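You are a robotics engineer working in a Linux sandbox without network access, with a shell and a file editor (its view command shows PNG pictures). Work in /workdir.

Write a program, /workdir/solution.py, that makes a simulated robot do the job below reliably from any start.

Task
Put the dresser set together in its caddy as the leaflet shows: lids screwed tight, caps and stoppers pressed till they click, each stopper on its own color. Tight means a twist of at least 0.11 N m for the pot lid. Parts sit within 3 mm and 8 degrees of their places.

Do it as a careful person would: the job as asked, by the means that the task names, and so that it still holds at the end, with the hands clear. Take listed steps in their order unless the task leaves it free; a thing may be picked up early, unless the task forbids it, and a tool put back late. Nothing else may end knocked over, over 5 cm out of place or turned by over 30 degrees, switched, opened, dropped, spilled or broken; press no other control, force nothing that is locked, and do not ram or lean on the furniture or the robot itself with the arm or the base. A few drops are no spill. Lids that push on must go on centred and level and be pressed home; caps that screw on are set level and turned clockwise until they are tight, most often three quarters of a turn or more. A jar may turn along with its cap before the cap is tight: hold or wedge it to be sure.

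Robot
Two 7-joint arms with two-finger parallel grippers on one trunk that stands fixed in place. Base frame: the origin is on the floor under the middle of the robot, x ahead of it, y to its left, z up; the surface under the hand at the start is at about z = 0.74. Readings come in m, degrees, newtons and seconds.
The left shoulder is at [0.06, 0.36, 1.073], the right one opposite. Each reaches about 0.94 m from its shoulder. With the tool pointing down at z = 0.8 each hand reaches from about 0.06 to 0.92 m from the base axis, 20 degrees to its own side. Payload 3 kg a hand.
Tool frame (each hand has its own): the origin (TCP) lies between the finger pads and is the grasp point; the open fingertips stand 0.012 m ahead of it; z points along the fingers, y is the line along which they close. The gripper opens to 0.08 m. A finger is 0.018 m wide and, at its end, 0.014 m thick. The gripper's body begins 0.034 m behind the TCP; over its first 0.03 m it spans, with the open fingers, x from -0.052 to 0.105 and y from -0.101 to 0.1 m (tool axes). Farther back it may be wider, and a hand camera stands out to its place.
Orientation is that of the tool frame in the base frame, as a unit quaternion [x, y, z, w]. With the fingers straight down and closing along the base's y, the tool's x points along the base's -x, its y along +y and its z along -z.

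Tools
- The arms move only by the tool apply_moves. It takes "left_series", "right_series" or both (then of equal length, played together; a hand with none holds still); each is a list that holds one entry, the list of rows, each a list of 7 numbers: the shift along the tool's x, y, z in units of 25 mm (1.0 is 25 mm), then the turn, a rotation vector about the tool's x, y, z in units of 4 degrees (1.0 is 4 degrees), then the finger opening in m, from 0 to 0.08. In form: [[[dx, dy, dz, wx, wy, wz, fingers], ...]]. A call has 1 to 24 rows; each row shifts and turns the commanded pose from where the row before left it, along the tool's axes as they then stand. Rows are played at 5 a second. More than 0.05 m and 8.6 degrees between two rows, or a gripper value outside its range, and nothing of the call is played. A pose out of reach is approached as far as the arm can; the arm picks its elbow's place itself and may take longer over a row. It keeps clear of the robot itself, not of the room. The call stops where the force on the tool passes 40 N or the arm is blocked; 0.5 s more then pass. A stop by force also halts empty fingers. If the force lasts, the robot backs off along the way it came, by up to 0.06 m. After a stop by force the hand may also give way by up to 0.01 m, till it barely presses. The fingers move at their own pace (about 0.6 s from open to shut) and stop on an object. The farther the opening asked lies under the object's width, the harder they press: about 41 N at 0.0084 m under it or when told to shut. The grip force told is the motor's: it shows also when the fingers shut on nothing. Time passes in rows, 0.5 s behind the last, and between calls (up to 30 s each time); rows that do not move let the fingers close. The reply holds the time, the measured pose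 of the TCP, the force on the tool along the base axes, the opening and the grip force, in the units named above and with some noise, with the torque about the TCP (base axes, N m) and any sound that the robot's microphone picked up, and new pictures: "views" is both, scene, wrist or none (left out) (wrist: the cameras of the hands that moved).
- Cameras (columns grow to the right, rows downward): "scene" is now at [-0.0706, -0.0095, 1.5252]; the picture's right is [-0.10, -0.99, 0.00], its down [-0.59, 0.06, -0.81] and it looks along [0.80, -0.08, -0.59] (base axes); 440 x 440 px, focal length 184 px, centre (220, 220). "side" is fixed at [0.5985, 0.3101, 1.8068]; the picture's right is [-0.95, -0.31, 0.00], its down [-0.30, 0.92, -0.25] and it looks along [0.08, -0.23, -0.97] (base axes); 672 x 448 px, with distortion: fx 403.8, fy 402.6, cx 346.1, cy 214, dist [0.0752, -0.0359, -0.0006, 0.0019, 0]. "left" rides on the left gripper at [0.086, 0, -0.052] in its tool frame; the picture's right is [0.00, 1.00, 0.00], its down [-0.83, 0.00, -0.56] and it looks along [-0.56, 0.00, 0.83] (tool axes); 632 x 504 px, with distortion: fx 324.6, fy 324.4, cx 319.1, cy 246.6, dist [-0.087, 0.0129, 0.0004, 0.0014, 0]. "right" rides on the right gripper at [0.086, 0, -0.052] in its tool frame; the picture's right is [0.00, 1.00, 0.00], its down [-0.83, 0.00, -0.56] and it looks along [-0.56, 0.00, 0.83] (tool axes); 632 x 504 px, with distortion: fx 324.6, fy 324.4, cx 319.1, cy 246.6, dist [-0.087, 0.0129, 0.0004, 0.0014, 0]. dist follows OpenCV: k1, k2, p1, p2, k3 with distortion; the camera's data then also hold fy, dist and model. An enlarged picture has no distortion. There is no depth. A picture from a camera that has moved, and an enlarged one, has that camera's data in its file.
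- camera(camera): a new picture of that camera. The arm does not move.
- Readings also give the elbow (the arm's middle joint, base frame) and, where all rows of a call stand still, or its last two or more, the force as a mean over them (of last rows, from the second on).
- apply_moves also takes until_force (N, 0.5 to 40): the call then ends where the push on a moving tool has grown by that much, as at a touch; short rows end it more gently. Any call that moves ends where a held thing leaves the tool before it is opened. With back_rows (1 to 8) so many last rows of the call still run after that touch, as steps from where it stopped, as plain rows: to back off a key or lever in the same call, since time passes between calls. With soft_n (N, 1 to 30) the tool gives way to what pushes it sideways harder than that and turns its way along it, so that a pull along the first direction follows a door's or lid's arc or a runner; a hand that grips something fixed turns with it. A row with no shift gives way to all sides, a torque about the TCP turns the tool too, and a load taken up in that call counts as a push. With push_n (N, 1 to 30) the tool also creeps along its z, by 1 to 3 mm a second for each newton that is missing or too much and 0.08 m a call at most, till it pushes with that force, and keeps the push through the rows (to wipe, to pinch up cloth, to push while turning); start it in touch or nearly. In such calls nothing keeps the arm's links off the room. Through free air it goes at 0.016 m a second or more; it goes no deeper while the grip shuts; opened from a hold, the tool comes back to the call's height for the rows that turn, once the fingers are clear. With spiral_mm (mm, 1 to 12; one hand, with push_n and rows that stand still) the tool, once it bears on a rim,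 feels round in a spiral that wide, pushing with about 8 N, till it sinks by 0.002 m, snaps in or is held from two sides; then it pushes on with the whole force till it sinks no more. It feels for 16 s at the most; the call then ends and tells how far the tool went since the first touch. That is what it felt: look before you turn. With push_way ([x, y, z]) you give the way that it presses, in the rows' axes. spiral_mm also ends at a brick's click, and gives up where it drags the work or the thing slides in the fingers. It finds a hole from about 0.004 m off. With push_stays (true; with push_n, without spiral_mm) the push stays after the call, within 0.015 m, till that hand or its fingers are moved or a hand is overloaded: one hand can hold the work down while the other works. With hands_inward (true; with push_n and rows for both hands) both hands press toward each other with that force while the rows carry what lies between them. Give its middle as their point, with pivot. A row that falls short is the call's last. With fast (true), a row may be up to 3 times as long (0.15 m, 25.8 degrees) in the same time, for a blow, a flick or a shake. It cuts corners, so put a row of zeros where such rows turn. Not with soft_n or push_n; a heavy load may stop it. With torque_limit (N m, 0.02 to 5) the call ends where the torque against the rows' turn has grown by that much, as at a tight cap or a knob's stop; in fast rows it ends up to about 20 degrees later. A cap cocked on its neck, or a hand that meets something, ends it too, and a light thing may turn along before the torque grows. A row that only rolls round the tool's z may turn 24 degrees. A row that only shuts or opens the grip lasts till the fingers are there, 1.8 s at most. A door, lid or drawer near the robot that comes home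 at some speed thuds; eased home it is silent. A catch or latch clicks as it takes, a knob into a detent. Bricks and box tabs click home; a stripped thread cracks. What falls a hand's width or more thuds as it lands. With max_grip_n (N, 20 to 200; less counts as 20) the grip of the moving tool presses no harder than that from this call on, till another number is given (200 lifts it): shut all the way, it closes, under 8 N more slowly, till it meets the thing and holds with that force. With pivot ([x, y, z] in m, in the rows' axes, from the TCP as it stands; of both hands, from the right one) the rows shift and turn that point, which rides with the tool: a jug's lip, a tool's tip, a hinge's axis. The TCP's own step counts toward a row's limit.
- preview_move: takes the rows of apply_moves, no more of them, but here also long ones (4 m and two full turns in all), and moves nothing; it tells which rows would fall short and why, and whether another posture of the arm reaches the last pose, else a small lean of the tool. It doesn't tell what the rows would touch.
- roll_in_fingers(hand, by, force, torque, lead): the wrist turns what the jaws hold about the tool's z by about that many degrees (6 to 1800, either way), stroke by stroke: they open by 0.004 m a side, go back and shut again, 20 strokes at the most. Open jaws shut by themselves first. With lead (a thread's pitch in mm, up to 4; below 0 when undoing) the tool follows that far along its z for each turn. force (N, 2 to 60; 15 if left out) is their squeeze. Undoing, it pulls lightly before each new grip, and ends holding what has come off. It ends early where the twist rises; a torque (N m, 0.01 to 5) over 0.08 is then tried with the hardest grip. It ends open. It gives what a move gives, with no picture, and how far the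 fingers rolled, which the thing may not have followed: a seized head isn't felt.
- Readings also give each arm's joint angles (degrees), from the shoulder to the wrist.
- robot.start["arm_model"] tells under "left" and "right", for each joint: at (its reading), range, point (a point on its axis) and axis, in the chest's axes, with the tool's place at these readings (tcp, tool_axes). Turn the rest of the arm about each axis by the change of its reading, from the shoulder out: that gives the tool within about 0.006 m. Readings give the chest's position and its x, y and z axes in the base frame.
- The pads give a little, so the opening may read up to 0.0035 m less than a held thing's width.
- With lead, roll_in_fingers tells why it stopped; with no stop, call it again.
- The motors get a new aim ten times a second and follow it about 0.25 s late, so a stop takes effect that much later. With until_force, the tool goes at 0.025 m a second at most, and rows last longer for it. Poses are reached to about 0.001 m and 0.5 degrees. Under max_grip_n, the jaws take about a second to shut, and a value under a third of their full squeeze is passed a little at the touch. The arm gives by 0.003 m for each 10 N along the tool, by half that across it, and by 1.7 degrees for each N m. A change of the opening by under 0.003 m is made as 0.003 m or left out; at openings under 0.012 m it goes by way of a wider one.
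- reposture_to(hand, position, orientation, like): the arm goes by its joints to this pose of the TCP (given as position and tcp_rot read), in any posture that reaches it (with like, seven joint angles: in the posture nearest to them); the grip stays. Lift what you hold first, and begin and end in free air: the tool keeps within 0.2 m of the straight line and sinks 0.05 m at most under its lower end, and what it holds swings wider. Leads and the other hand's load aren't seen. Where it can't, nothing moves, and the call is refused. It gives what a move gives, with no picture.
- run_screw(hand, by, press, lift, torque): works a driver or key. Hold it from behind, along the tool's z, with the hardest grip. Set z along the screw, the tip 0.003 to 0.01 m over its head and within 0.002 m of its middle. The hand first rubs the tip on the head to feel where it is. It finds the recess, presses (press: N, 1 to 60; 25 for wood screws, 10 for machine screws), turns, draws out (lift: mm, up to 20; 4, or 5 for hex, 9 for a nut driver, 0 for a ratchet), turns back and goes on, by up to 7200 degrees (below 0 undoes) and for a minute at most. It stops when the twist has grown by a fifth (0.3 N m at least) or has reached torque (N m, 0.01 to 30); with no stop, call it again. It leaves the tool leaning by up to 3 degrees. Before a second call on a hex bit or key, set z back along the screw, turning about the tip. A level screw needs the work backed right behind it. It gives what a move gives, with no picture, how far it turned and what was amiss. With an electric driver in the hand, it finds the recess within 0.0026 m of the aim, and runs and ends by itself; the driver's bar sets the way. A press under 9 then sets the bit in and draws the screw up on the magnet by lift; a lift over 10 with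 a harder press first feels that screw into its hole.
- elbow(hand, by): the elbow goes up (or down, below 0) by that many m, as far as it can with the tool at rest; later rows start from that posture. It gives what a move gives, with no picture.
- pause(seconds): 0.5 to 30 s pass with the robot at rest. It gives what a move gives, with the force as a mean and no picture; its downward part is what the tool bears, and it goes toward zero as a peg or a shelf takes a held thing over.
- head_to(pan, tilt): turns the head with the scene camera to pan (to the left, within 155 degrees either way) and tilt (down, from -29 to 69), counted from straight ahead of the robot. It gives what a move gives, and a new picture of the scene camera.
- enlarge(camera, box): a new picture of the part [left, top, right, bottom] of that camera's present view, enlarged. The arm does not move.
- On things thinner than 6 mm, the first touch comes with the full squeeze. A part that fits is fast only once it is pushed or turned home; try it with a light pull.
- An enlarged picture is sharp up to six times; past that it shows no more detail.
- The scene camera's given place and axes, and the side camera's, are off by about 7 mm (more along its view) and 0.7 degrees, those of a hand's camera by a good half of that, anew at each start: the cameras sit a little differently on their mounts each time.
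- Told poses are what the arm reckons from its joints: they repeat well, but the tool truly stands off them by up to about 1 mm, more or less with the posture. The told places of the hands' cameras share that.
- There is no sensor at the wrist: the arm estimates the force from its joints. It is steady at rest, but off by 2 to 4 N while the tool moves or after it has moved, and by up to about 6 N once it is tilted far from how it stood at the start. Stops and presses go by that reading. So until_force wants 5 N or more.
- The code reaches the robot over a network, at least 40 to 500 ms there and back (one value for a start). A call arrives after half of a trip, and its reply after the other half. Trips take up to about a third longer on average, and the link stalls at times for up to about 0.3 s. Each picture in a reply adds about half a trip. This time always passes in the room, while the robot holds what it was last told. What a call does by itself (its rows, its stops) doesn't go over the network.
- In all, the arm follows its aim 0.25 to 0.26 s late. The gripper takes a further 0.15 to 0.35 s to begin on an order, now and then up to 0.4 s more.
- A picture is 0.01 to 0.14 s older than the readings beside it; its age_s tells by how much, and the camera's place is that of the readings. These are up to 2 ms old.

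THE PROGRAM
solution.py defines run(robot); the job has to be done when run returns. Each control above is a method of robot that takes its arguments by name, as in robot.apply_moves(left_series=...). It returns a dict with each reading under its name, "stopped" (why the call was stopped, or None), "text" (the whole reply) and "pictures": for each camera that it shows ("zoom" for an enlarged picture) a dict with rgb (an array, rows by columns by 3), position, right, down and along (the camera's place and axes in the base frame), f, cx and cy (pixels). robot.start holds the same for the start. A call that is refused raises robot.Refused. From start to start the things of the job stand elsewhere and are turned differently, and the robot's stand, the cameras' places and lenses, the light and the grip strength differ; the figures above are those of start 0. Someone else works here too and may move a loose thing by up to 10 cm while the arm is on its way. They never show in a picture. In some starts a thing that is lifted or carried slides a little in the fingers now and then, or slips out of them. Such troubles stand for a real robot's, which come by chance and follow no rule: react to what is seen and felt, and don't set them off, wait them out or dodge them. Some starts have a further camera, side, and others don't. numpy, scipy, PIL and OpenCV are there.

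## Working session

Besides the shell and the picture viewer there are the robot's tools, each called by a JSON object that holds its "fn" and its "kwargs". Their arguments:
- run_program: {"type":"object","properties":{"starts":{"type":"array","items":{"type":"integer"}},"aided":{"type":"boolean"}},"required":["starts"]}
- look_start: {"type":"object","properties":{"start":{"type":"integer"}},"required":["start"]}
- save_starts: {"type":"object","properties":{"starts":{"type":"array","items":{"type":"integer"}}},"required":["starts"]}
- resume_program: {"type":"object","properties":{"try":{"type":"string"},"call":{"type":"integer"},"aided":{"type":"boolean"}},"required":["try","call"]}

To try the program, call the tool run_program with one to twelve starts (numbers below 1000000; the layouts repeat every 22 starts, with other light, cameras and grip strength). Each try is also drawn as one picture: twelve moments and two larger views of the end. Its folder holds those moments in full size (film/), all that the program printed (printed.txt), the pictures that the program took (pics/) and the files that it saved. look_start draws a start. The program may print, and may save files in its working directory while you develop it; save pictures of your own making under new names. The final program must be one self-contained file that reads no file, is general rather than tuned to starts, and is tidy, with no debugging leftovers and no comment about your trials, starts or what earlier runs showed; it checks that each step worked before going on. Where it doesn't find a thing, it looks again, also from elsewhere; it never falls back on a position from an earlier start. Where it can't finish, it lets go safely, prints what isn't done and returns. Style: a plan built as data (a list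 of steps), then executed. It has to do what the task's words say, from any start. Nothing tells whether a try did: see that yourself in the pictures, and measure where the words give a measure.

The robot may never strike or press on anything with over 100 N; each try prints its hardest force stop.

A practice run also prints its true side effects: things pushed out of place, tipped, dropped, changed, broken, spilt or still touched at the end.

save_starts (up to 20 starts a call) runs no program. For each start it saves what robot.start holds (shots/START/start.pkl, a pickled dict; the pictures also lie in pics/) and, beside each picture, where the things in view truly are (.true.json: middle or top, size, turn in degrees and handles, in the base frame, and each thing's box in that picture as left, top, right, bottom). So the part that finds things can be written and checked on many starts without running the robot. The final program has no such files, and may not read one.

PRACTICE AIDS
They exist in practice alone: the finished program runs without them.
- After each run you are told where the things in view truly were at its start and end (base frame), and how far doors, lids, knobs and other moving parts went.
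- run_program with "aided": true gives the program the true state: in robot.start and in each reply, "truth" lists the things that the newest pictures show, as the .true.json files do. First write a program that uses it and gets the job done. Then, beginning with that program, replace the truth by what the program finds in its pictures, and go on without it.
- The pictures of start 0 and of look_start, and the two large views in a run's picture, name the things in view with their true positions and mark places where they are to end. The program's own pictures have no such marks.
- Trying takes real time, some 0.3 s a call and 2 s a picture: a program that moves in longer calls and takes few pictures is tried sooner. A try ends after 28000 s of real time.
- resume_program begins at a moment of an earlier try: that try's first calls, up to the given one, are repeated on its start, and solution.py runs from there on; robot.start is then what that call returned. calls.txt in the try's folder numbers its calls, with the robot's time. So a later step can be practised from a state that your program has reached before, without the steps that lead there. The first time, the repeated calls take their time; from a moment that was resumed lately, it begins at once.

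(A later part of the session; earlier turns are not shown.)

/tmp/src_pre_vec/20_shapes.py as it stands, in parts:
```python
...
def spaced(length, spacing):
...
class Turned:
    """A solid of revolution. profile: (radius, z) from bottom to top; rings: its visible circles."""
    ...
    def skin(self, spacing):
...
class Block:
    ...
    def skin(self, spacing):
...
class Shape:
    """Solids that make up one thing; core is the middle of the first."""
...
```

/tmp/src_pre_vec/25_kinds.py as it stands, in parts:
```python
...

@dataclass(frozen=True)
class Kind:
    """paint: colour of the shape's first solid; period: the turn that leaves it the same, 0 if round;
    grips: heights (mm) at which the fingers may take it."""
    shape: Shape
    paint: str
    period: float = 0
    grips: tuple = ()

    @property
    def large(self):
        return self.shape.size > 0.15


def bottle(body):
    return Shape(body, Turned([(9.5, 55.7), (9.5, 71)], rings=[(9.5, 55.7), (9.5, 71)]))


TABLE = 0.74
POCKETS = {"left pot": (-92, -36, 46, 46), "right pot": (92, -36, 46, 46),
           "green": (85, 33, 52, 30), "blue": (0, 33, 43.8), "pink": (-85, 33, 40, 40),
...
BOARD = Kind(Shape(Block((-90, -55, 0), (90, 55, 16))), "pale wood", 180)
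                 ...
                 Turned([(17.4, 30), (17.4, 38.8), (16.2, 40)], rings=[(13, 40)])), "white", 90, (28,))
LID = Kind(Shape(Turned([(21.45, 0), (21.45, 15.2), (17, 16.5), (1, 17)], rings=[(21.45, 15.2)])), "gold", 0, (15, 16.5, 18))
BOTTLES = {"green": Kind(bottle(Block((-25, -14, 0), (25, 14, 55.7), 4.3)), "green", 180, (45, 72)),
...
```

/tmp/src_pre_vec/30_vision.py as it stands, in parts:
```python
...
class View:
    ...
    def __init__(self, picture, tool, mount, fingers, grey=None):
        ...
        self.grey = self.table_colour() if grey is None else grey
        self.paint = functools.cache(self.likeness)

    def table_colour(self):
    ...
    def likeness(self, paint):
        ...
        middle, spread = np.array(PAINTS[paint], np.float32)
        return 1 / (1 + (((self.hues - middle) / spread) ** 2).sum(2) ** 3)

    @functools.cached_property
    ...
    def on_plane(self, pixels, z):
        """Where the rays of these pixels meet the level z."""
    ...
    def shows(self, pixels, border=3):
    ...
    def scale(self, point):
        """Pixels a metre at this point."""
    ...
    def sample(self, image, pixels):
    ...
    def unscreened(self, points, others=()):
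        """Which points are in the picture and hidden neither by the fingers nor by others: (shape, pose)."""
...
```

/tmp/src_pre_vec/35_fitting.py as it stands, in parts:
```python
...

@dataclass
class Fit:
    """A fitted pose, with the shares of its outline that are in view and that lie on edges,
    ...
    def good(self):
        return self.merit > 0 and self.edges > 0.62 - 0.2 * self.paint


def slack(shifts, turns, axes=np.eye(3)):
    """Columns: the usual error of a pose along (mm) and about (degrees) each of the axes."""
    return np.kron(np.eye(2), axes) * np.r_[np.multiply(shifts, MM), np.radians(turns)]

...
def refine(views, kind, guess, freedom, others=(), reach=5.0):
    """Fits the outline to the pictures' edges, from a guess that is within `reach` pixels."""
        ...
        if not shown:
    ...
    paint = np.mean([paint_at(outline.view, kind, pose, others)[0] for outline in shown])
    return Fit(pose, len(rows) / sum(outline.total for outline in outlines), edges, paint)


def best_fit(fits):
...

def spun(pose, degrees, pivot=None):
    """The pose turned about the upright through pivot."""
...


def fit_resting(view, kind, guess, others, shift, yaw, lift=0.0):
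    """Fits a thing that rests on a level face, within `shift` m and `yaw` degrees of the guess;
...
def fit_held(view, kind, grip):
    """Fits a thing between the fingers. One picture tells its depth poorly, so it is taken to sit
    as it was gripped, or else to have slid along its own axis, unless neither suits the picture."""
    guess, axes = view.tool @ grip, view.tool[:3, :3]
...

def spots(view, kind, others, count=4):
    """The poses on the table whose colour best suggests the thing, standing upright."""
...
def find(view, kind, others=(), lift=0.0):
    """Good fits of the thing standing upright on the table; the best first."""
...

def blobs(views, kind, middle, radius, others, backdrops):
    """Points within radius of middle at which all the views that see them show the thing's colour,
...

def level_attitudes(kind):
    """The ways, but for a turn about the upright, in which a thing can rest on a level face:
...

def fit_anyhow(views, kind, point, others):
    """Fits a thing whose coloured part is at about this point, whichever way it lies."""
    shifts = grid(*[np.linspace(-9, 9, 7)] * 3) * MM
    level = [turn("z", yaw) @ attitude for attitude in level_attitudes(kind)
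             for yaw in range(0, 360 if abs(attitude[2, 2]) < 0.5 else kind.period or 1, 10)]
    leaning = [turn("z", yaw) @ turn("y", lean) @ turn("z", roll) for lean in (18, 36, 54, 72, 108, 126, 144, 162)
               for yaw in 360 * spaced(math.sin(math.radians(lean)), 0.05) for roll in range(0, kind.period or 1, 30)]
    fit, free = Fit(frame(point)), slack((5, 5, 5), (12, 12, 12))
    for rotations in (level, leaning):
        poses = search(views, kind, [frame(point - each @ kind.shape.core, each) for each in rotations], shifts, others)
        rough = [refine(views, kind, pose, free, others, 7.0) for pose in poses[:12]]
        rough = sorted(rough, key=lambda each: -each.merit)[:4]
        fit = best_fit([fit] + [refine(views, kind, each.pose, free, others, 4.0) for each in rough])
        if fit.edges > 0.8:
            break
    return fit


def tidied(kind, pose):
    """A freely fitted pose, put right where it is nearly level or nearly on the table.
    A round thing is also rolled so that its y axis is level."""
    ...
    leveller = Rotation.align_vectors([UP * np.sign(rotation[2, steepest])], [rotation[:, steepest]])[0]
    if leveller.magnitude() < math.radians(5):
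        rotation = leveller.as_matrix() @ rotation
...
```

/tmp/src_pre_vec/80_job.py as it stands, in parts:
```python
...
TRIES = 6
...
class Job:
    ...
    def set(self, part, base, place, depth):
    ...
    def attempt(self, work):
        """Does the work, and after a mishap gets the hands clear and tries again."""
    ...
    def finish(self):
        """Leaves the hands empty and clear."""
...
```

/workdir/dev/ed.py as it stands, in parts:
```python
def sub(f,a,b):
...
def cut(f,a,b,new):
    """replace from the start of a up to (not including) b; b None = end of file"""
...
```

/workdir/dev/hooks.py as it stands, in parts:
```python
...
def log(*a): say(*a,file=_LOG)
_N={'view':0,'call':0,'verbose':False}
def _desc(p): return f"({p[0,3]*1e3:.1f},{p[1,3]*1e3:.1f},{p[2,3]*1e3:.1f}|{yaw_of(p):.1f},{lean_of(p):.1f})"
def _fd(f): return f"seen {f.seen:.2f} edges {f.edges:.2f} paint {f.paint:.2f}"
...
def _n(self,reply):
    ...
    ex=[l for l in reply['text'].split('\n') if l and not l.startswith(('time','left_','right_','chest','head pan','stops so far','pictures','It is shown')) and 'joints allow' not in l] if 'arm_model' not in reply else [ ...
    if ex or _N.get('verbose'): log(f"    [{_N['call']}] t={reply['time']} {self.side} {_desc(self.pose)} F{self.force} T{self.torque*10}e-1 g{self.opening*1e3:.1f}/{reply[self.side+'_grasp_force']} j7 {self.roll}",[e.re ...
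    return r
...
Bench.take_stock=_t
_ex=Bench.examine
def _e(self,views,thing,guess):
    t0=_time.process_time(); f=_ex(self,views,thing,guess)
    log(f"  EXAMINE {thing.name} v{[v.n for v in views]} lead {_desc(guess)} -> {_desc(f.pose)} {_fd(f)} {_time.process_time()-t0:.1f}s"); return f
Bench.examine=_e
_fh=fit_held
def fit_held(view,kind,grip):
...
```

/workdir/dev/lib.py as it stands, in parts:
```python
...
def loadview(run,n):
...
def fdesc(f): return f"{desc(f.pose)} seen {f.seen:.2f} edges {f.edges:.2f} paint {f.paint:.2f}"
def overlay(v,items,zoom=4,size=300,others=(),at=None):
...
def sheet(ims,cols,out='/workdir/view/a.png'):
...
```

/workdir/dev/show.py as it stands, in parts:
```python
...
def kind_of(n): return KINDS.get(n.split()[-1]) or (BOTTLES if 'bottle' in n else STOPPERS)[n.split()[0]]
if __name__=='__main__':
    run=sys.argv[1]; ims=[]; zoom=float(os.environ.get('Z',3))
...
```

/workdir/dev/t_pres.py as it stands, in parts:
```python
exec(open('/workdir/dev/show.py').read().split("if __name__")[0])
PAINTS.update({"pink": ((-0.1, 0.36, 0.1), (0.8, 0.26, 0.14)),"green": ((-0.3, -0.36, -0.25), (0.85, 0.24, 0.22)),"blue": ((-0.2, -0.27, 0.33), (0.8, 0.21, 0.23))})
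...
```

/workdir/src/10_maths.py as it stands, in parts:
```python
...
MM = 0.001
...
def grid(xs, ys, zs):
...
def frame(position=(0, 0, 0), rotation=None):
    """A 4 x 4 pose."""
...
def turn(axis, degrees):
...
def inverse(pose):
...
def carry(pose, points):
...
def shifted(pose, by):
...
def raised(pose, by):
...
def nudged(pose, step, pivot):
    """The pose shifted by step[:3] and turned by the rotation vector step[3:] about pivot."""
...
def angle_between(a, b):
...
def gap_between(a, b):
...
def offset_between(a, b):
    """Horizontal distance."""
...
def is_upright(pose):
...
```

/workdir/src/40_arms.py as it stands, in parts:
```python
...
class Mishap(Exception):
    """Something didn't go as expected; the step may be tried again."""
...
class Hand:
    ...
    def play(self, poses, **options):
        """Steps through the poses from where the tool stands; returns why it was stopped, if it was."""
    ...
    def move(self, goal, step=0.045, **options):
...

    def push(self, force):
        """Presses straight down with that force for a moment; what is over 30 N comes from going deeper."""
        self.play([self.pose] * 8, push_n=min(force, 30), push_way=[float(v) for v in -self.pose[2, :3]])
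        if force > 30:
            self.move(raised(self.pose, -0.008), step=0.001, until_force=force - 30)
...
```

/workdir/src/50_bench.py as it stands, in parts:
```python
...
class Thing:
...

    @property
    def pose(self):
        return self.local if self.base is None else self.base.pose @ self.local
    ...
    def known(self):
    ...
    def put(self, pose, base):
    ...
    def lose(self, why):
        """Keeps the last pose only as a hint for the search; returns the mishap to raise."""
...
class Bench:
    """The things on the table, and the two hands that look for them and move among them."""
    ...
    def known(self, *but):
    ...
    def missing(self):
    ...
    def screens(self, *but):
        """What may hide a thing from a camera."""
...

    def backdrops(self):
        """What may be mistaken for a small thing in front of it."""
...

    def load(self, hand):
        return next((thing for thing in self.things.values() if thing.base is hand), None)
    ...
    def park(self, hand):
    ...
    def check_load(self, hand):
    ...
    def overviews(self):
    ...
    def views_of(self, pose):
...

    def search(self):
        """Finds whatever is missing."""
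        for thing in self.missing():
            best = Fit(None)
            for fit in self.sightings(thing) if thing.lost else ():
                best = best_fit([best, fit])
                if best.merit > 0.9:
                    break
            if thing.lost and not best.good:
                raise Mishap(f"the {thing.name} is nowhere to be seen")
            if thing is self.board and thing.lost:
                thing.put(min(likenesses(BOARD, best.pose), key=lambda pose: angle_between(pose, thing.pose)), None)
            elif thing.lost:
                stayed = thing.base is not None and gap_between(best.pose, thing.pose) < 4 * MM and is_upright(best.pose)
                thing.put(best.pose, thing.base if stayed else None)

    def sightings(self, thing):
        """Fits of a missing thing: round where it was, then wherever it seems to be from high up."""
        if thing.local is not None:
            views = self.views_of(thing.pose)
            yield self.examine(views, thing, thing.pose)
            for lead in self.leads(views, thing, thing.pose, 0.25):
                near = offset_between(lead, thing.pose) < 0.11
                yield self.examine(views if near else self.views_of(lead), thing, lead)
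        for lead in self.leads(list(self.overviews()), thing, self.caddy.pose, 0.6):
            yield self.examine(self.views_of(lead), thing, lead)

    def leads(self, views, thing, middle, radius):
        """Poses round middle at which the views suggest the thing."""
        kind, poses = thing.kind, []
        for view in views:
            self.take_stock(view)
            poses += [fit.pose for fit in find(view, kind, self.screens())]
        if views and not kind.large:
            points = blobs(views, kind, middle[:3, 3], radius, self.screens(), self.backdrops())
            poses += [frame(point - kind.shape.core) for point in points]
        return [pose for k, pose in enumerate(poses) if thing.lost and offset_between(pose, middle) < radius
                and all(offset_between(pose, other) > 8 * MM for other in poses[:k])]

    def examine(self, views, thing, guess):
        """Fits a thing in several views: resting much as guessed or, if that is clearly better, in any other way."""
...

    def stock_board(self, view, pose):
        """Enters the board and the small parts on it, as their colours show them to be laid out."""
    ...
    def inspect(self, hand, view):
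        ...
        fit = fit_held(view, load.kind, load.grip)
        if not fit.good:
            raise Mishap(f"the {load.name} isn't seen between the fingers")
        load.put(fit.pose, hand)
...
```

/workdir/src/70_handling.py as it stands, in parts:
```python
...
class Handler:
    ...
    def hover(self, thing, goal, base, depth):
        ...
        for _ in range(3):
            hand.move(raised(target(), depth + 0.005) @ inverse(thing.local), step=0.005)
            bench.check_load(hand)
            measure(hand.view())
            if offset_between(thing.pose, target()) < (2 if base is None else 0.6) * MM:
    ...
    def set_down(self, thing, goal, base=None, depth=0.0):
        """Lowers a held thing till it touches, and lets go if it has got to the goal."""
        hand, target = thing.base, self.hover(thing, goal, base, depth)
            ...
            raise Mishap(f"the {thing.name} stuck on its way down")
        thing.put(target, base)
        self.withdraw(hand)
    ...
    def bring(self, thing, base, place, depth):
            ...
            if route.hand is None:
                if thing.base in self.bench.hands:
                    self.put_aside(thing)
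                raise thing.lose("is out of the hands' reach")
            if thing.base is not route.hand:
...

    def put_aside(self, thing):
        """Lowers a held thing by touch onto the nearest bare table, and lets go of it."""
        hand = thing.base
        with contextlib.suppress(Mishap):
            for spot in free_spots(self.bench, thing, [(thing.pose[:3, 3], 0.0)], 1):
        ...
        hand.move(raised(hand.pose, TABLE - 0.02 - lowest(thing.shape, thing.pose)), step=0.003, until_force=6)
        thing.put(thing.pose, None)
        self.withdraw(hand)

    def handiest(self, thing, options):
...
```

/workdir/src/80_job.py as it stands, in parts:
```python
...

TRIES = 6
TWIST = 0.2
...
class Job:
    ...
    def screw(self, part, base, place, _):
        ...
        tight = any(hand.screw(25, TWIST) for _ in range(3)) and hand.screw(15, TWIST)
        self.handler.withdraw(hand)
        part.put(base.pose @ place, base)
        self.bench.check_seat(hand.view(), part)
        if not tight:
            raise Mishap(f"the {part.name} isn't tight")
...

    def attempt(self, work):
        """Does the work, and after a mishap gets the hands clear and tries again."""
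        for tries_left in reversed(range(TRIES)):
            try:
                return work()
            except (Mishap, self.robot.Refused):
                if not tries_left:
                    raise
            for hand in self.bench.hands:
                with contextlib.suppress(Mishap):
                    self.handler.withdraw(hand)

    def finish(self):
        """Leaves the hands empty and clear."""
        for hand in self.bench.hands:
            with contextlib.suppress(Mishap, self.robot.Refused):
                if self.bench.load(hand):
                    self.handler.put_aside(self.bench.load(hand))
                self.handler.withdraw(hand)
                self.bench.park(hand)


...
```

View /workdir/view/a.png

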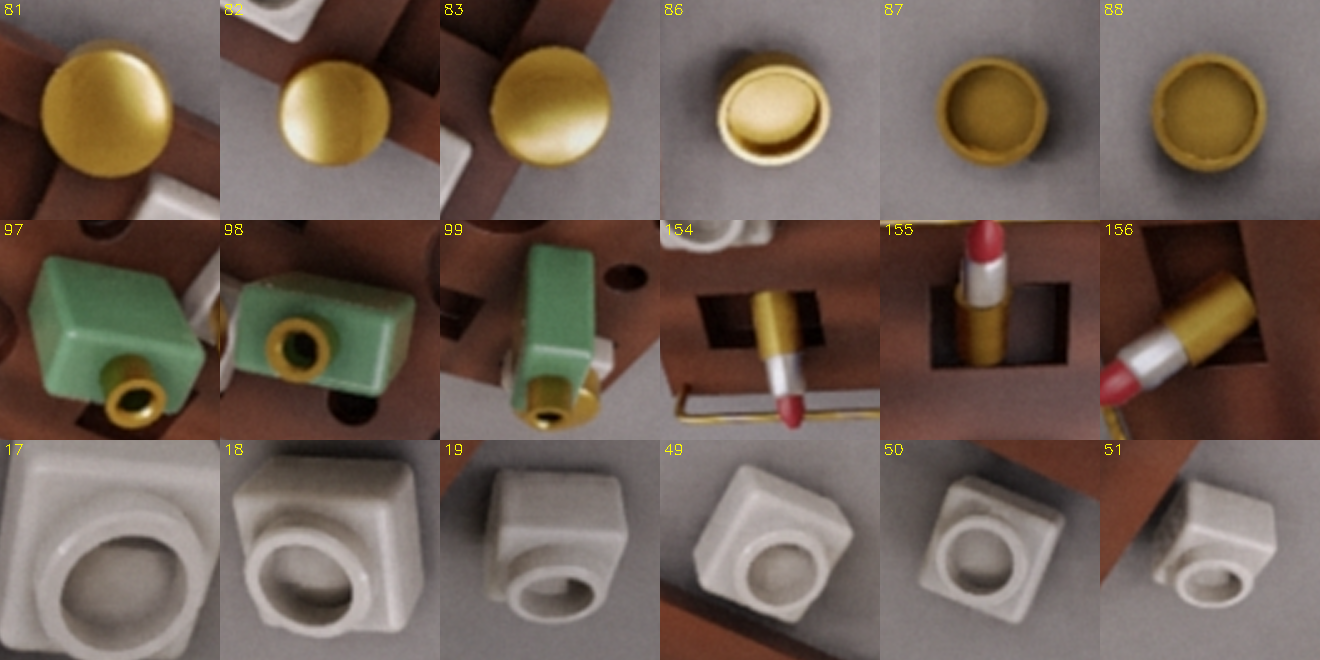

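```bash
cd /workdir && cat > /tmp/e6.py <<'EOF'
exec(open('/workdir/dev/ed.py').read())
F='35_fitting.py'; B='50_bench.py'
sub('25_kinds.py','''LID = Kind(Shape(Turned([(21.45, 0), (21.45, 15.2), (17, 16.5), (1, 17)], rings=[(21.45, 15.2)])), "gold", 0, (15, 16.5, 18))''',
'''LID = Kind(Shape(Turned([(21.45, 0), (21.45, 15.2), (17, 16.5), (1, 17)], rings=[(21.45, 15.2), (18, 0)])),
           "gold", 0, (15, 16.5, 18))''')
cut(F,"@dataclass\nclass Fit:","    @property\n    def good",'''@dataclass(frozen=True)
class Fit:
    """A fitted pose, with the shares of its outline that are in view and that lie on edges, the share
    of its body that has the right colour, and the number of outline points in view."""
    pose: np.ndarray
    seen: float = 0.0
    edges: float = 0.0
    paint: float = 0.0
    points: int = 0

    @property
    def merit(self):
        return self.edges + 0.5 * self.paint if self.seen > 0.12 else 0.0

    @property
    def evidence(self):
        """Among fits to the same pictures, this is greatest for the one that explains the most."""
        return self.points * (self.edges + 0.25 * self.paint - 0.55) if self.points else -np.inf

''')
sub(F,"for outline in outlines), edges, paint)","for outline in outlines), edges, paint, len(rows))")
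sub(F,'''def spun(pose''','''def strongest(fits):
    return sorted(fits, key=lambda fit: -fit.evidence)


def spun(pose''')
cut(F,"def blobs(","def level_attitudes",'''def blobs(views, kind, middle, radius, others):
    """Points within radius of middle at which all the views that see them show the thing's colour; the likeliest first."""
    ticks = np.arange(-radius, radius, 5 * MM)
    points = grid(middle[0] + ticks, middle[1] + ticks, TABLE + np.arange(8, 70, 5) * MM)
    body = kind.shape.solids[0]
    thickness, votes = (body.high - body.low).min(), []
    for view in views:
        paint = cv2.GaussianBlur(view.paint(kind.paint), (0, 0), 0.25 * thickness * view.scale(middle))
        votes.append(view.sample(paint, view.pixels(points.reshape(len(ticks), -1, 3))).ravel())
    likely = np.sort(votes, 0)[-2] > 0.1
    points, votes = points[likely], np.array(votes)[:, likely]
    if not len(points):
        return []
    voting = np.array([view.unscreened(points, others) for view in views])
    count = voting.sum(0)
    score = np.exp((np.log(votes + 0.02) * voting).sum(0) / np.maximum(count, 1)) * np.minimum(count - 1, 1.5)
    found = []
    while score.max() > 0.15 and len(found) < 4:
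        near = np.linalg.norm(points - points[score.argmax()], axis=1)
        core = (near < 0.6 * kind.shape.size) & (score > 0.8 * score.max())
        found.append(points[core].mean(0))
        score[near < 0.7 * kind.shape.size] = 0
    return found


''')
cut(F,"def fit_anyhow(","def tidied(",'''def fit_anyhow(views, kind, point, others):
    """Fits a thing whose coloured part is at about this point, whichever way it lies."""
    core, free = kind.shape.core, slack((5, 5, 5), (12, 12, 12))
    level = [turn("z", yaw) @ attitude for attitude in level_attitudes(kind)
             for yaw in range(0, 360 if abs(attitude[2, 2]) < 0.5 else kind.period or 1, 10)]
    leaning = [turn("z", yaw) @ turn("y", lean) @ turn("z", roll) for lean in (18, 36, 54, 72, 108, 126, 144, 162)
               for yaw in 360 * spaced(math.sin(math.radians(lean)), 0.05) for roll in range(0, kind.period or 1, 30)]
    ticks, fit = np.linspace(-9, 9, 7) * MM, Fit(frame(point - core))
    for rotations, heights in ((level, np.linspace(-16, 16, 9) * MM), (leaning, ticks)):
        poses = search(views, kind, [frame(point - each @ core, each) for each in rotations], grid(ticks, ticks, heights), others)
        rough = strongest(refine(views, kind, pose, free, others, 7.0) for pose in poses[:12])[:3]
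        flip = frame(2 * core, turn("x", 180))
        guesses = [each.pose for each in rough] + [each.pose @ flip for each in rough]
        fit = strongest([fit] + [refine(views, kind, pose, free, others, 4.0) for pose in guesses])[0]
        if fit.edges > 0.8 or fit.paint < 0.15:
            break
    return fit


''')
sub('30_vision.py','''        return 1 / (1 + (((self.hues - middle) / spread) ** 2).sum(2) ** 3)
''','''        return 1 / (1 + (((self.hues - middle) / spread) ** 2).sum(2) ** 3) * (1 - self.blanked)

    def blank(self, solids):
        """Leaves the colour of these (solid, pose) out of account."""
        for solid, pose in solids:
            pixels = self.pixels(carry(pose, solid.skin(np.linalg.norm(solid.high - solid.low) / 10)))
            if self.shows(pixels).any():
                border = cv2.convexHull(np.clip(pixels, -4000, 4000).round().astype(np.int32))
                cv2.polylines(cv2.fillConvexPoly(self.blanked, border, 1), [border], True, 1, 5)
        self.paint.cache_clear()
''')
sub('30_vision.py',"        self.paint = functools.cache(self.likeness)\n","        self.paint, self.blanked = functools.cache(self.likeness), np.zeros(self.rgb.shape[:2], np.uint8)\n")
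cut(B,"    def backdrops(self):","    def load(self","")
cut(B,"    def search(self):","    def stock_board(",'''    def search(self):
        """Finds whatever is missing."""
        for thing in self.missing():
            best = Fit(None)
            for place in self.likely_places(thing) if thing.lost else ():
                fit = self.examine(thing, place)
                if fit.merit and offset_between(fit.pose, place) > 0.1:
                    fit = self.examine(thing, fit.pose)
                best = best_fit([best, fit])
                if best.merit > 0.85 or not thing.lost:
                    break
            if thing.lost and not best.good:
                raise Mishap(f"the {thing.name} is nowhere to be seen")
            if thing is self.board and thing.lost:
                thing.put(min(likenesses(BOARD, best.pose), key=lambda pose: angle_between(pose, thing.pose)), None)
            elif thing.lost:
                stayed = thing.base is not None and gap_between(best.pose, thing.pose) < 4 * MM and is_upright(best.pose)
                thing.put(best.pose, thing.base if stayed else None)

    def likely_places(self, thing):
        """Where a missing thing was last, and then wherever it seems to be from high up."""
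        if thing.local is not None:
            yield thing.pose
        standing, points = self.leads(thing, list(self.overviews()), self.caddy.pose, 0.6)
        places = standing + [frame(point) for point in points]
        yield from (pose for k, pose in enumerate(places) if all(offset_between(pose, other) > 0.06 for other in places[:k]))

    def leads(self, thing, views, middle, radius):
        """Poses at which the thing seems to stand on the table, and points round middle that have its colour."""
        standing = []
        for view in views:
            self.take_stock(view)
            view.blank([(solid, other.pose) for other in self.known() for solid in other.shape.solids
                        if other not in (self.caddy, self.board) or solid is not other.shape.solids[0]])
            standing += [fit.pose for fit in find(view, thing.kind, self.screens())]
        return standing, [] if thing.kind.large else blobs(views, thing.kind, middle[:3, 3], radius, self.screens())

    def examine(self, thing, place):
        """Looks at a place from three sides, and returns the fit of the thing that suits these pictures best."""
        kind, views, others = thing.kind, self.views_of(place), self.screens()
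        if not views:
            return Fit(place)
        standing, points = self.leads(thing, views, place, 0.25)
        standing.append(fit_resting(views[0], kind, place, others, 10 * MM, 6).pose)
        fits = [refine(views, kind, pose, slack((3, 3, 0.5), (0, 0, 4)), others) for pose in standing]
        for point in points:
            if not any(fit.edges > 0.8 and np.linalg.norm(carry(fit.pose, kind.shape.core) - point) > 0.03 for fit in fits):
                fits.append(fit_anyhow(views, kind, point, others))
        fits = [fit for fit in fits if fit.seen > 0.3 and (fit.paint > 0.1 or kind.large) and self.in_bounds(kind.shape, fit.pose)]
        best = strongest(fits + [Fit(place)])[0]
        return replace(best, pose=tidied(kind, best.pose))

''')
H='/workdir/dev/hooks.py'
cut(H,"_ex=Bench.examine","_fh=fit_held",'''_ex=Bench.examine
def _e(self,thing,guess):
    t0=_time.process_time(); n=_N['view']; f=_ex(self,thing,guess)
    log(f"  EXAMINE {thing.name} v{n+1} at {_desc(guess)} -> {_desc(f.pose)} {_fd(f)} {_time.process_time()-t0:.1f}s"); return f
Bench.examine=_e
''')
sub(H,"j7 {self.roll}\"","j7 {self.roll} el {np.array(reply[self.side+'_elbow'])*100}\"")
EOF
python /tmp/e6.py && cat > dev/t_any.py <<'EOF'
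exec(open('/workdir/dev/show.py').read().split("if __name__")[0])
# t_any.py "run:first view:name" ...  replays Bench.examine on recorded views
class R: pass
_r=R(); _r.start=pickle.load(open('/workdir/shots/0/start.pkl','rb'))
def bench_at(v):
    b=Bench(_r)
    for n,(p,base,lost) in v.d['state'].items():
        b.things[n].put(p,None); b.things[n].lost=lost
    return b
_fa=fit_anyhow
def fit_anyhow(*a):
    t0=time.time(); f=_fa(*a)
    if os.environ.get('V'): print('     any',a[2]*1e3,fdesc(f),f'ev {f.evidence:.0f} {time.time()-t0:.1f}s')
    return f
if __name__=='__main__':
    ims=[]
    for a in sys.argv[1:]:
        run,n,name=a.split(':'); V=[loadview(run,int(k)) for k in (n.split(',') if ',' in n else range(int(n),int(n)+3))]; b=bench_at(V[-1]); t=b.things[name]; t.lost=True
        b.views_of=lambda p:V; t0=time.time(); place=t.pose
        mid=V[0].on_plane([V[0].centre-(0,39)],TABLE)[0]
        if np.linalg.norm(mid[:2]-place[:2,3])>.12: place=frame(mid)
        f=b.examine(t,place); print(a,fdesc(f),f'ev {f.evidence:.0f} {time.time()-t0:.1f}s',flush=True)
        for v in V[:3]:
            im=overlay(v,[(t.shape,f.pose)],float(os.environ.get('Z',2.2)),200,b.screens()); cv2.putText(im,n,(3,14),0,.5,(0,255,255)); ims.append(im)
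    sheet(ims,6 if len(ims)>3 else 3)
EOF
r=018_start0; V=1 python dev/t_any.py "$r:17:left pot" "$r:33:left pot" "$r:44:right pot" "$r:49:right pot" "$r:81:right lid" "$r:86:right lid" "$r:97:green bottle" "$r:114:blue bottle" "$r:154:left lipstick" "$r:163:left lipstick"
```

```text
     any [680.08 142.17 763.55] (689.8,150.3,740.5|-3.5,0.3) seen 1.00 edges 0.85 paint 0.17 ev 258 3.1s
018_start0:17:left pot (689.8,150.4,740.0|-3.5,0.0) seen 1.00 edges 0.86 paint 0.17 ev 263 5.3s
     any [678.12 136.3  765.79] (690.0,142.2,740.4|99.6,0.2) seen 1.00 edges 0.76 paint 0.22 ev 159 13.9s
     any [650.27 144.93 806.  ] (658.1,121.3,823.4|-16.0,92.7) seen 1.00 edges 0.28 paint 0.13 ev -119 3.0s
018_start0:33:left pot (690.0,142.3,740.0|99.6,0.0) seen 1.00 edges 0.76 paint 0.22 ev 159 18.3s
     any [682.15  97.02 767.73] (693.5,108.5,739.0|61.6,0.7) seen 0.97 edges 0.82 paint 0.31 ev 187 2.8s
018_start0:44:right pot (693.4,108.3,740.0|61.6,0.0) seen 0.97 edges 0.82 paint 0.31 ev 187 4.6s
     any [668.18  86.34 768.99] (678.8,98.6,740.2|157.4,0.8) seen 1.00 edges 0.78 paint 0.22 ev 161 13.6s
018_start0:49:right pot (678.6,98.4,740.0|157.4,0.0) seen 1.00 edges 0.78 paint 0.22 ev 161 14.4s
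     any [ 715.3 -123.3  763. ] (710.9,-111.5,760.6|29.7,1.8) seen 0.82 edges 0.75 paint 0.52 ev 97 5.3s
     any [715.32 -97.58 804.94] (711.5,-113.1,774.1|0.2,13.5) seen 1.00 edges 0.49 paint 0.47 ev 20 6.3s
018_start0:81:right lid (711.1,-111.7,760.6|-42.6,0.0) seen 0.82 edges 0.75 paint 0.52 ev 97 12.0s
     any [ 684.1  -148.15  768.  ] (684.5,-153.7,756.6|0.1,175.1) seen 1.00 edges 0.83 paint 0.66 ev 194 2.2s
018_start0:86:right lid (684.6,-154.4,757.0|102.0,180.0) seen 1.00 edges 0.83 paint 0.66 ev 194 2.8s
     any [764.18  37.84 788.71] (769.5,47.0,763.5|78.4,0.2) seen 1.00 edges 0.80 paint 0.44 ev 192 4.5s
018_start0:97:green bottle (769.4,46.8,763.5|78.4,0.0) seen 1.00 edges 0.80 paint 0.44 ev 192 7.8s
     any [860.57 120.31 756.21] (845.9,110.0,762.1|0.1,0.5) seen 0.83 edges 0.93 paint 0.53 ev 227 2.0s
018_start0:114:blue bottle (845.7,109.7,762.1|-133.7,0.0) seen 0.83 edges 0.93 paint 0.53 ev 227 2.5s
     any [751.48 -74.18 770.92] (746.9,-71.7,752.5|-11.6,44.5) seen 0.75 edges 0.64 paint 0.48 ev 60 6.2s
018_start0:154:left lipstick (746.9,-71.7,752.5|-15.4,44.5) seen 0.75 edges 0.64 paint 0.48 ev 60 7.1s
     any [753.59 -74.03 777.29] (746.4,-80.0,771.2|-116.3,92.3) seen 0.99 edges 0.54 paint 0.13 ev 9 2.3s
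018_start0:163:left lipstick (746.4,-80.0,770.0|56.3,90.0) seen 0.99 edges 0.54 paint 0.13 ev 9 3.2s
```

View /workdir/view/a.png

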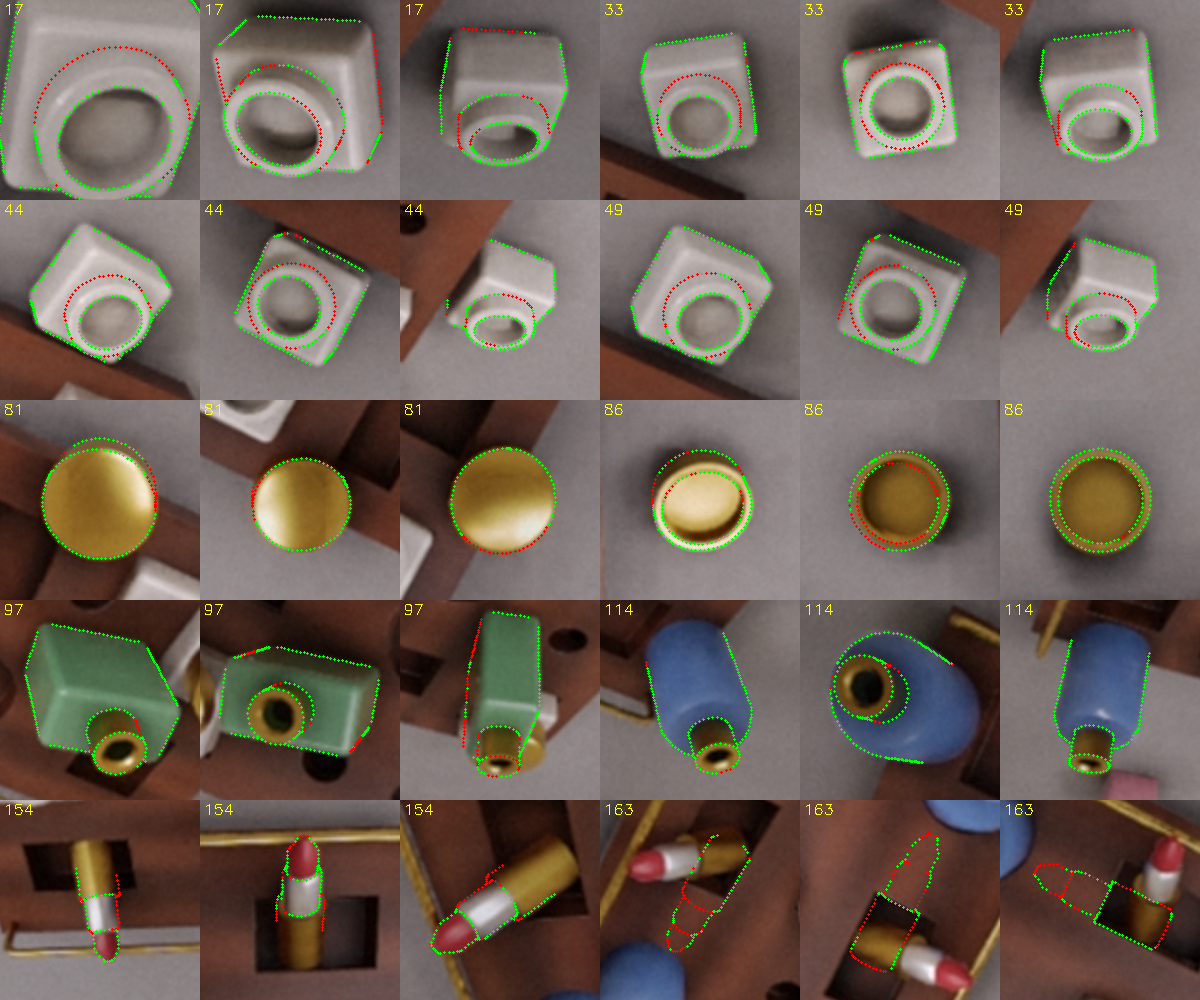

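```bash
cd /workdir && sed -n '/EXAMINE blue bottle v\[114, 115, 116\] lead (842/,/HEIGHT blue/p' runs/018_start0/log.txt | cut -c1-200 | grep -v "^    view"; grep -c "stuck" runs/01[2-6]*/log.txt | grep -v ":0"
```

```text
  EXAMINE blue bottle v[114, 115, 116] lead (842.5,106.5,760.2|0.0,0.0) -> (845.7,109.7,761.6|0.0,0.0) seen 0.82 edges 0.93 paint 0.83 0.1s
===== set blue bottle [291] t=1015.9
  ROUTE blue bottle left cost 1.7 h 44 w 41.8 pick (845.7,109.7,805.6|165.0,166.0) place (788.5,-3.9,792.3|153.5,166.0) goal (788.5,-3.9,748.3|-11.5,0.0) last True 0.1s
    [292] t=1028.1 right (400.1,-503.5,1002.7|179.9,179.8) F[-0.4  0.8  1. ] T[ 0.3 -1.8 -0.8]e-1 g80.0/0.0 j7 7.5 []
    [293] t=1032.3 left (845.2,110.3,881.9|165.1,166.2) F[-2.9 -3.   0.7] T[ 2.6 -4.9  1.9]e-1 g49.7/0.1 j7 20.9 []
      follow blue bottle d=[ 0.95 -0.6   0.  ] -> (846.6,109.1,761.6|0.0,0.0) seen 0.87 edges 0.95 paint 0.89
    [294] t=1033.6 left (847.2,108.9,853.6|165.1,166.2) F[-1.6 -2.3 -0.9] T[ 2.7 -2.2  2.8]e-1 g49.7/0.0 j7 20.5 []
    [295] t=1034.4 left (847.1,108.8,853.7|165.1,166.2) F[-1.5 -2.4 -1. ] T[ 2.8 -2.4  2.3]e-1 g49.7/0.0 j7 20.6 []
      follow blue bottle d=[ 1.27 -0.66  0.  ] -> (847.9,108.5,761.6|0.0,0.0) seen 0.87 edges 0.53 paint 0.90
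    [296] t=1037.3 left (847.1,108.6,805.6|165.0,165.9) F[-1.5 -1.7 -1.4] T[ 1.1 -1.4  3. ]e-1 g49.7/0.0 j7 20.6 []
    [297] t=1038.7 left (847.2,108.7,805.6|165.0,165.9) F[-1.9 -1.8 -1.3] T[ 1.1 -1.6  3. ]e-1 g41.8/20.2 j7 20.5 []
    [298] t=1039.9 left (847.3,109.1,825.4|165.1,165.8) F[-2.7 -1.9 -2.7] T[ 1.6 -1.4  1.6]e-1 g41.8/20.4 j7 20.6 []
    [299] t=1042.2 left (787.5,-3.9,831.6|153.5,165.9) F[-2.  -1.  -2.5] T[-0.2 -3.7  2.4]e-1 g41.8/20.2 j7 20.5 []
      held d=[ 0.23  0.06 -1.47] rot=[-0.04  0.6   0.01] -> (787.3,-3.7,789.0|-11.5,0.7) seen 0.85 edges 0.65 paint 0.84 
      follow caddy d=[-0.12  0.52 -0.46] -> (758.8,11.3,739.9|-116.6,0.0) seen 0.53 edges 0.99 paint 0.77
    [300] t=1044.2 left (788.1,-3.6,810.9|152.9,164.9) F[-1.9 -1.9 -2.2] T[ 1.4 -1.5  1.6]e-1 g41.8/20.9 j7 20.6 []
    [301] t=1045.0 left (788.1,-3.4,810.9|153.0,165.1) F[-1.8 -2.  -2.3] T[ 1.5 -1.5  1.6]e-1 g41.8/20.5 j7 20.6 []
      held d=[ 0.37 -0.05 -1.31] rot=[-0.06  0.84  0.01] -> (788.3,-3.3,768.1|-11.9,0.4) seen 0.86 edges 0.61 paint 0.82 
      follow caddy d=[ 0.13 -0.28  0.3 ] -> (758.9,11.1,740.2|-116.6,0.0) seen 0.52 edges 0.98 paint 0.68
    [302] t=1047.4 left (789.2,-3.5,804.3|153.5,165.4) F[-1.2 -2.9 -0.3] T[ 3.2 -2.8  2.3]e-1 g41.8/20.7 j7 20.5 ['stopped in row 7 (left hand): UF']
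  LOWERED blue bottle d=[ 0.71  0.38 13.31] F=[-1.2 -2.9 -0.3] touch
  MISHAP [302] v120 the blue bottle stuck on its way down
    [303] t=1048.8 left (788.5,-2.9,858.8|153.6,165.5) F[-1.6 -2.1 -2.5] T[1.6 0.  4.4]e-1 g41.8/20.7 j7 20.2 []
===== set blue bottle [303] t=1048.8
  ROUTE blue bottle left cost 0.1 h 43 w 41.8 pick (788.5,-2.9,858.8|153.6,165.5) place (788.3,-3.6,791.0|153.4,165.0) goal (788.4,-3.7,748.2|-11.6,0.0) last True 0.0s
    [304] t=1050.0 left (788.0,-3.7,831.6|153.6,164.8) F[-2.4 -2.2 -1.4] T[ 2.2 -4.2  2.9]e-1 g41.8/20.4 j7 20.7 []
      held d=[ 0.28  0.05 -1.32] rot=[-0.07  1.    0.02] -> (788.3,-3.8,788.8|-11.5,0.1) seen 0.85 edges 0.68 paint 0.85 
      follow caddy d=[-0.1   0.36 -0.52] -> (758.8,11.4,739.7|-116.6,0.0) seen 0.52 edges 0.99 paint 0.76
    [305] t=1052.1 left (788.5,-2.9,810.2|153.0,164.8) F[-2.2 -1.2 -1.3] T[ 0.3 -3.   1.9]e-1 g41.8/20.2 j7 20.0 []
    [306] t=1052.9 left (788.5,-2.9,810.3|153.1,164.8) F[-2.2 -1.2 -1.3] T[ 0.2 -2.9  1.8]e-1 g41.8/19.9 j7 20.0 []
      held d=[-0.1  -0.12 -1.61] rot=[ 0.14 -0.13 -0.04] -> (789.5,-3.8,767.9|-11.9,1.2) seen 0.78 edges 0.64 paint 0.81 
      follow caddy d=[ 0.33 -0.26  0.43] -> (759.2,11.2,740.1|-116.6,0.0) seen 0.52 edges 0.98 paint 0.67
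    [307] t=1054.1 left (788.3,-3.1,810.8|153.6,166.0) F[-2.9 -2.9 -2.9] T[ 1.4 -3.7  2.1]e-1 g41.8/20.5 j7 19.7 []
    [308] t=1055.0 left (788.2,-3.4,810.4|153.6,165.9) F[-2.7 -2.4 -2.6] T[ 1.  -3.2  2.1]e-1 g41.8/20.1 j7 19.8 []
      held d=[-0.18 -0.14 -1.71] rot=[ 0.1  -0.21 -0.03] -> (788.6,-3.9,768.1|-11.4,0.2) seen 0.76 edges 0.63 paint 0.80 
      follow caddy d=[-0.23  0.   -0.03] -> (758.9,11.2,740.1|-116.6,0.0) seen 0.52 edges 0.98 paint 0.69
    [309] t=1057.2 left (788.9,-3.7,804.6|153.6,165.9) F[-1.  -2.8 -0.8] T[ 1.5 -2.1  2.1]e-1 g41.8/20.5 j7 19.6 ['stopped in row 6 (left hand): UF']
  LOWERED blue bottle d=[ 0.87 -0.58 14.24] F=[-1.  -2.8 -0.8] touch
  MISHAP [309] v123 the blue bottle stuck on its way down
    [310] t=1058.6 left (788.3,-3.8,858.6|153.6,165.9) F[-2.4 -1.1 -3. ] T[ 0.1 -4.4  1.4]e-1 g41.8/21.1 j7 19.3 []
===== set blue bottle [310] t=1058.6
  ROUTE blue bottle left cost 0.1 h 42 w 41.8 pick (788.3,-3.8,858.6|153.6,165.9) place (788.1,-3.2,790.4|153.4,166.1) goal (788.4,-3.6,748.1|-11.6,0.0) last True 0.0s
    [311] t=1059.8 left (787.7,-3.3,830.1|153.4,166.1) F[-1.9 -1.2 -1. ] T[ 0.4 -1.1  2.1]e-1 g41.8/20.5 j7 19.6 []
      held d=[ 0.21  0.05 -1.47] rot=[-0.1   0.64  0.03] -> (787.5,-2.7,787.5|-11.4,1.0) seen 0.85 edges 0.63 paint 0.87 
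      follow caddy d=[ 0.13  0.25 -0.36] -> (759.1,11.4,739.7|-116.6,0.0) seen 0.52 edges 0.99 paint 0.75
    [312] t=1061.6 left (788.4,-3.0,811.4|153.2,165.4) F[-1.5 -1.7 -1. ] T[ 0.2 -0.7  1.9]e-1 g41.8/20.3 j7 19.2 []
    [313] t=1062.5 left (788.4,-3.0,810.9|153.2,165.4) F[-1.6 -1.2 -1. ] T[ 0.1 -1.1  1.3]e-1 g41.8/20.1 j7 19.2 []
      held d=[-0.1  -0.16 -1.51] rot=[ 0.09 -0.01 -0.02] -> (789.0,-3.7,768.4|-11.8,0.5) seen 0.80 edges 0.58 paint 0.83 
      follow caddy d=[-0.14 -0.31  0.37] -> (758.9,11.1,740.1|-116.6,0.0) seen 0.52 edges 0.98 paint 0.68
    [314] t=1065.9 left (789.4,-3.5,791.3|153.2,165.3) F[-1.1 -2.9 -1.6] T[ 3.2 -0.9  2.7]e-1 g41.8/20.4 j7 18.9 ['stopped in row 12 (left hand): UF']
  LOWERED blue bottle d=[ 1.64 -0.47  0.72] F=[-1.1 -2.9 -1.6] touch
    [315] t=1067.5 left (788.3,-3.1,791.8|153.2,165.8) F[-0.9 -1.8 -1. ] T[ 1.2 -1.4  2.4]e-1 g49.7/0.0 j7 18.6 []
    [316] t=1068.9 left (788.1,-3.1,846.2|153.2,165.8) F[-2.5 -0.3 -1.7] T[-0.9 -3.2  1.5]e-1 g49.7/0.0 j7 18.5 []
    [317] t=1069.8 left (788.1,-3.2,846.5|153.2,165.8) F[-2.4 -0.1 -1.3] T[-0.9 -3.   1.6]e-1 g49.7/0.1 j7 18.4 []
      follow caddy d=[-0.05  0.35  0.15] -> (758.9,11.5,740.2|-116.6,0.0) seen 0.50 edges 0.98 paint 0.76
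  HEIGHT blue bottle (-0.3,32.9,8.0|105.0,0.0) seen 0.74 edges 0.97 paint 0.86
runs/012_start1/log.txt:6
runs/013_start8/log.txt:1
runs/016_start11/log.txt:1
runs/016_start16/log.txt:1
runs/016_start17/log.txt:1
```

```bash
cd /workdir && cat > /tmp/e7.py <<'EOF'
exec(open('/workdir/dev/ed.py').read())
F='35_fitting.py'; B='50_bench.py'; H='70_handling.py'
sub(F,"        if fit.edges > 0.8 or fit.paint < 0.15:\n","        if fit.edges > 0.75:\n")
sub(F,"math.radians(5):","math.radians(8):")
sub(B,'''            if not any(fit.edges > 0.8 and np.linalg.norm(carry(fit.pose, kind.shape.core) - point) > 0.03 for fit in fits):
                fits.append(fit_anyhow(views, kind, point, others))
''','''            fits.append(fit_anyhow(views, kind, point, others))
            if fits[-1].sure:
                break
''')
sub(B,"if best.merit > 0.85 or not thing.lost:","if best.sure or not thing.lost:")
sub(F,'''        return self.merit > 0 and self.edges > 0.62 - 0.2 * self.paint
''','''        return self.merit > 0 and self.edges > 0.62 - 0.2 * self.paint

    @property
    def sure(self):
        return self.good and self.merit > 0.85 and self.seen > 0.3
''')
cut(F,"    if not fit.good:\n        swings","def spots(",'''    if fit.edges < 0.8:
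        swings = [nudged(guess, np.r_[0, 0, 0, axes[:, 1] * math.radians(a)], view.tool[:3, 3])
                  for a in range(-24, 25, 4)]
        slides = grid(np.arange(-14, 15), [0], np.arange(-16, 25)) * MM @ axes.T
        loose = best_fit(refine([view], kind, pose, slack((3, 0.3, 3), (0.3, 3, 0.3), axes))
                         for pose in (fit.pose, search([view], kind, swings, slides, ())[0]))
        if not fit.good or loose.edges > fit.edges + 0.15:
            return loose
    return fit


''')
sub(F,"as it was gripped, or else to have slid along its own axis, unless neither suits the picture.","as it was gripped, or else to have slid along its own axis, unless another seat suits the picture far better.")
sub('40_arms.py','''    def push(self, force):
        """Presses straight down with that force for a moment; what is over 30 N comes from going deeper."""
        self.play([self.pose] * 8, push_n=min(force, 30), push_way=[float(v) for v in -self.pose[2, :3]])
''','''    def push(self, force, **options):
        """Presses straight down with that force for a moment; what is over 30 N comes from going deeper."""
        self.play([self.pose] * 8, push_n=min(force, 30), push_way=[float(v) for v in -self.pose[2, :3]], **options)
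''')
sub(H,'''            hand.move(raised(target(), depth + 0.005) @ inverse(thing.local), step=0.005)
            bench.check_load(hand)
''','''            stopped = hand.move(raised(target(), depth + 0.005) @ inverse(thing.local), step=0.005, until_force=8)
            bench.check_load(hand)
            if stopped:
                raise Mishap(f"the {thing.name} met something over its place")
''')
cut(H,'''        """Lowers a held thing till it touches''',"        thing.put(target, base)",'''        """Lowers a held thing till it touches, feels for the way in if it bears on a rim,
        and lets go if it has got to the goal."""
        hand, target = thing.base, self.hover(thing, goal, base, depth)

        def lowered(to):
            hand.move(raised(to, -3 * MM) @ inverse(thing.local), step=0.002, until_force=6)
            self.bench.check_load(hand)
            return thing.pose[2, 3] - target[2, 3] < 3 * MM

        if not lowered(target):
            if base is not None:
                hand.push(8, spiral_mm=3)
            if base is None or not lowered(raised(thing.pose, target[2, 3] - thing.pose[2, 3])):
                raise Mishap(f"the {thing.name} stuck on its way down")
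''')
J='80_job.py'
sub(J,"TRIES = 6","TRIES = 8")
cut(J,"    def attempt(self, work):","    def finish(self):",'''    def attempt(self, work):
        """Does the work. After a mishap it gets the hands clear and tries again, now and then with a fresh grasp."""
        for count in range(1, TRIES + 1):
            try:
                return work()
            except (Mishap, self.robot.Refused):
                if count == TRIES:
                    raise
            for hand in self.bench.hands:
                with contextlib.suppress(Mishap):
                    self.handler.withdraw(hand)
                    if count % 3 == 0:
                        self.handler.put_aside(hand)

''')
sub(J,'''                if self.bench.load(hand):
                    self.handler.put_aside(self.bench.load(hand))
                self.handler.withdraw(hand)
                self.bench.park(hand)
''','''                self.handler.withdraw(hand)
                self.handler.put_aside(hand)
                self.bench.park(hand)
''')
sub(H,'''                if thing.base in self.bench.hands:
                    self.put_aside(thing)
''','''                for hand in self.bench.hands:
                    self.put_aside(hand)
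''')
sub(H,'''    def put_aside(self, thing):
        """Lowers a held thing by touch onto the nearest bare table, and lets go of it."""
        hand = thing.base
''','''    def put_aside(self, hand):
        """Lowers what the hand holds by touch onto the nearest bare table, and lets go; it has to be measured anew."""
        thing = self.bench.load(hand)
        if thing is None:
            return
''')
sub(H,'''        thing.put(thing.pose, None)
        self.withdraw(hand)
''','''        thing.lose("was put aside")
        self.withdraw(hand)
''')
open('/workdir/dev/bias.py','w').write('''
_hv2=Handler.hover
def _hb(self,thing,goal,base,depth):
    t=_hv2(self,thing,goal,base,depth)
    if base is not None and thing.name not in _N.setdefault('biased',set()):
        _N['biased'].add(thing.name); a=len(_N['biased'])*2.4; d=np.array([math.cos(a),math.sin(a),0])*2.2*MM
        _N['target']=None; thing.base.move(shifted(thing.base.pose,d)); t=shifted(t,d); _N['target']=t; log('  BIASED',d*1e3)
    return t
Handler.hover=_hb
''')
EOF
python /tmp/e7.py; python dev/build.py dev/hooks.py dev/bias.py
```

```text
1859 lines
```

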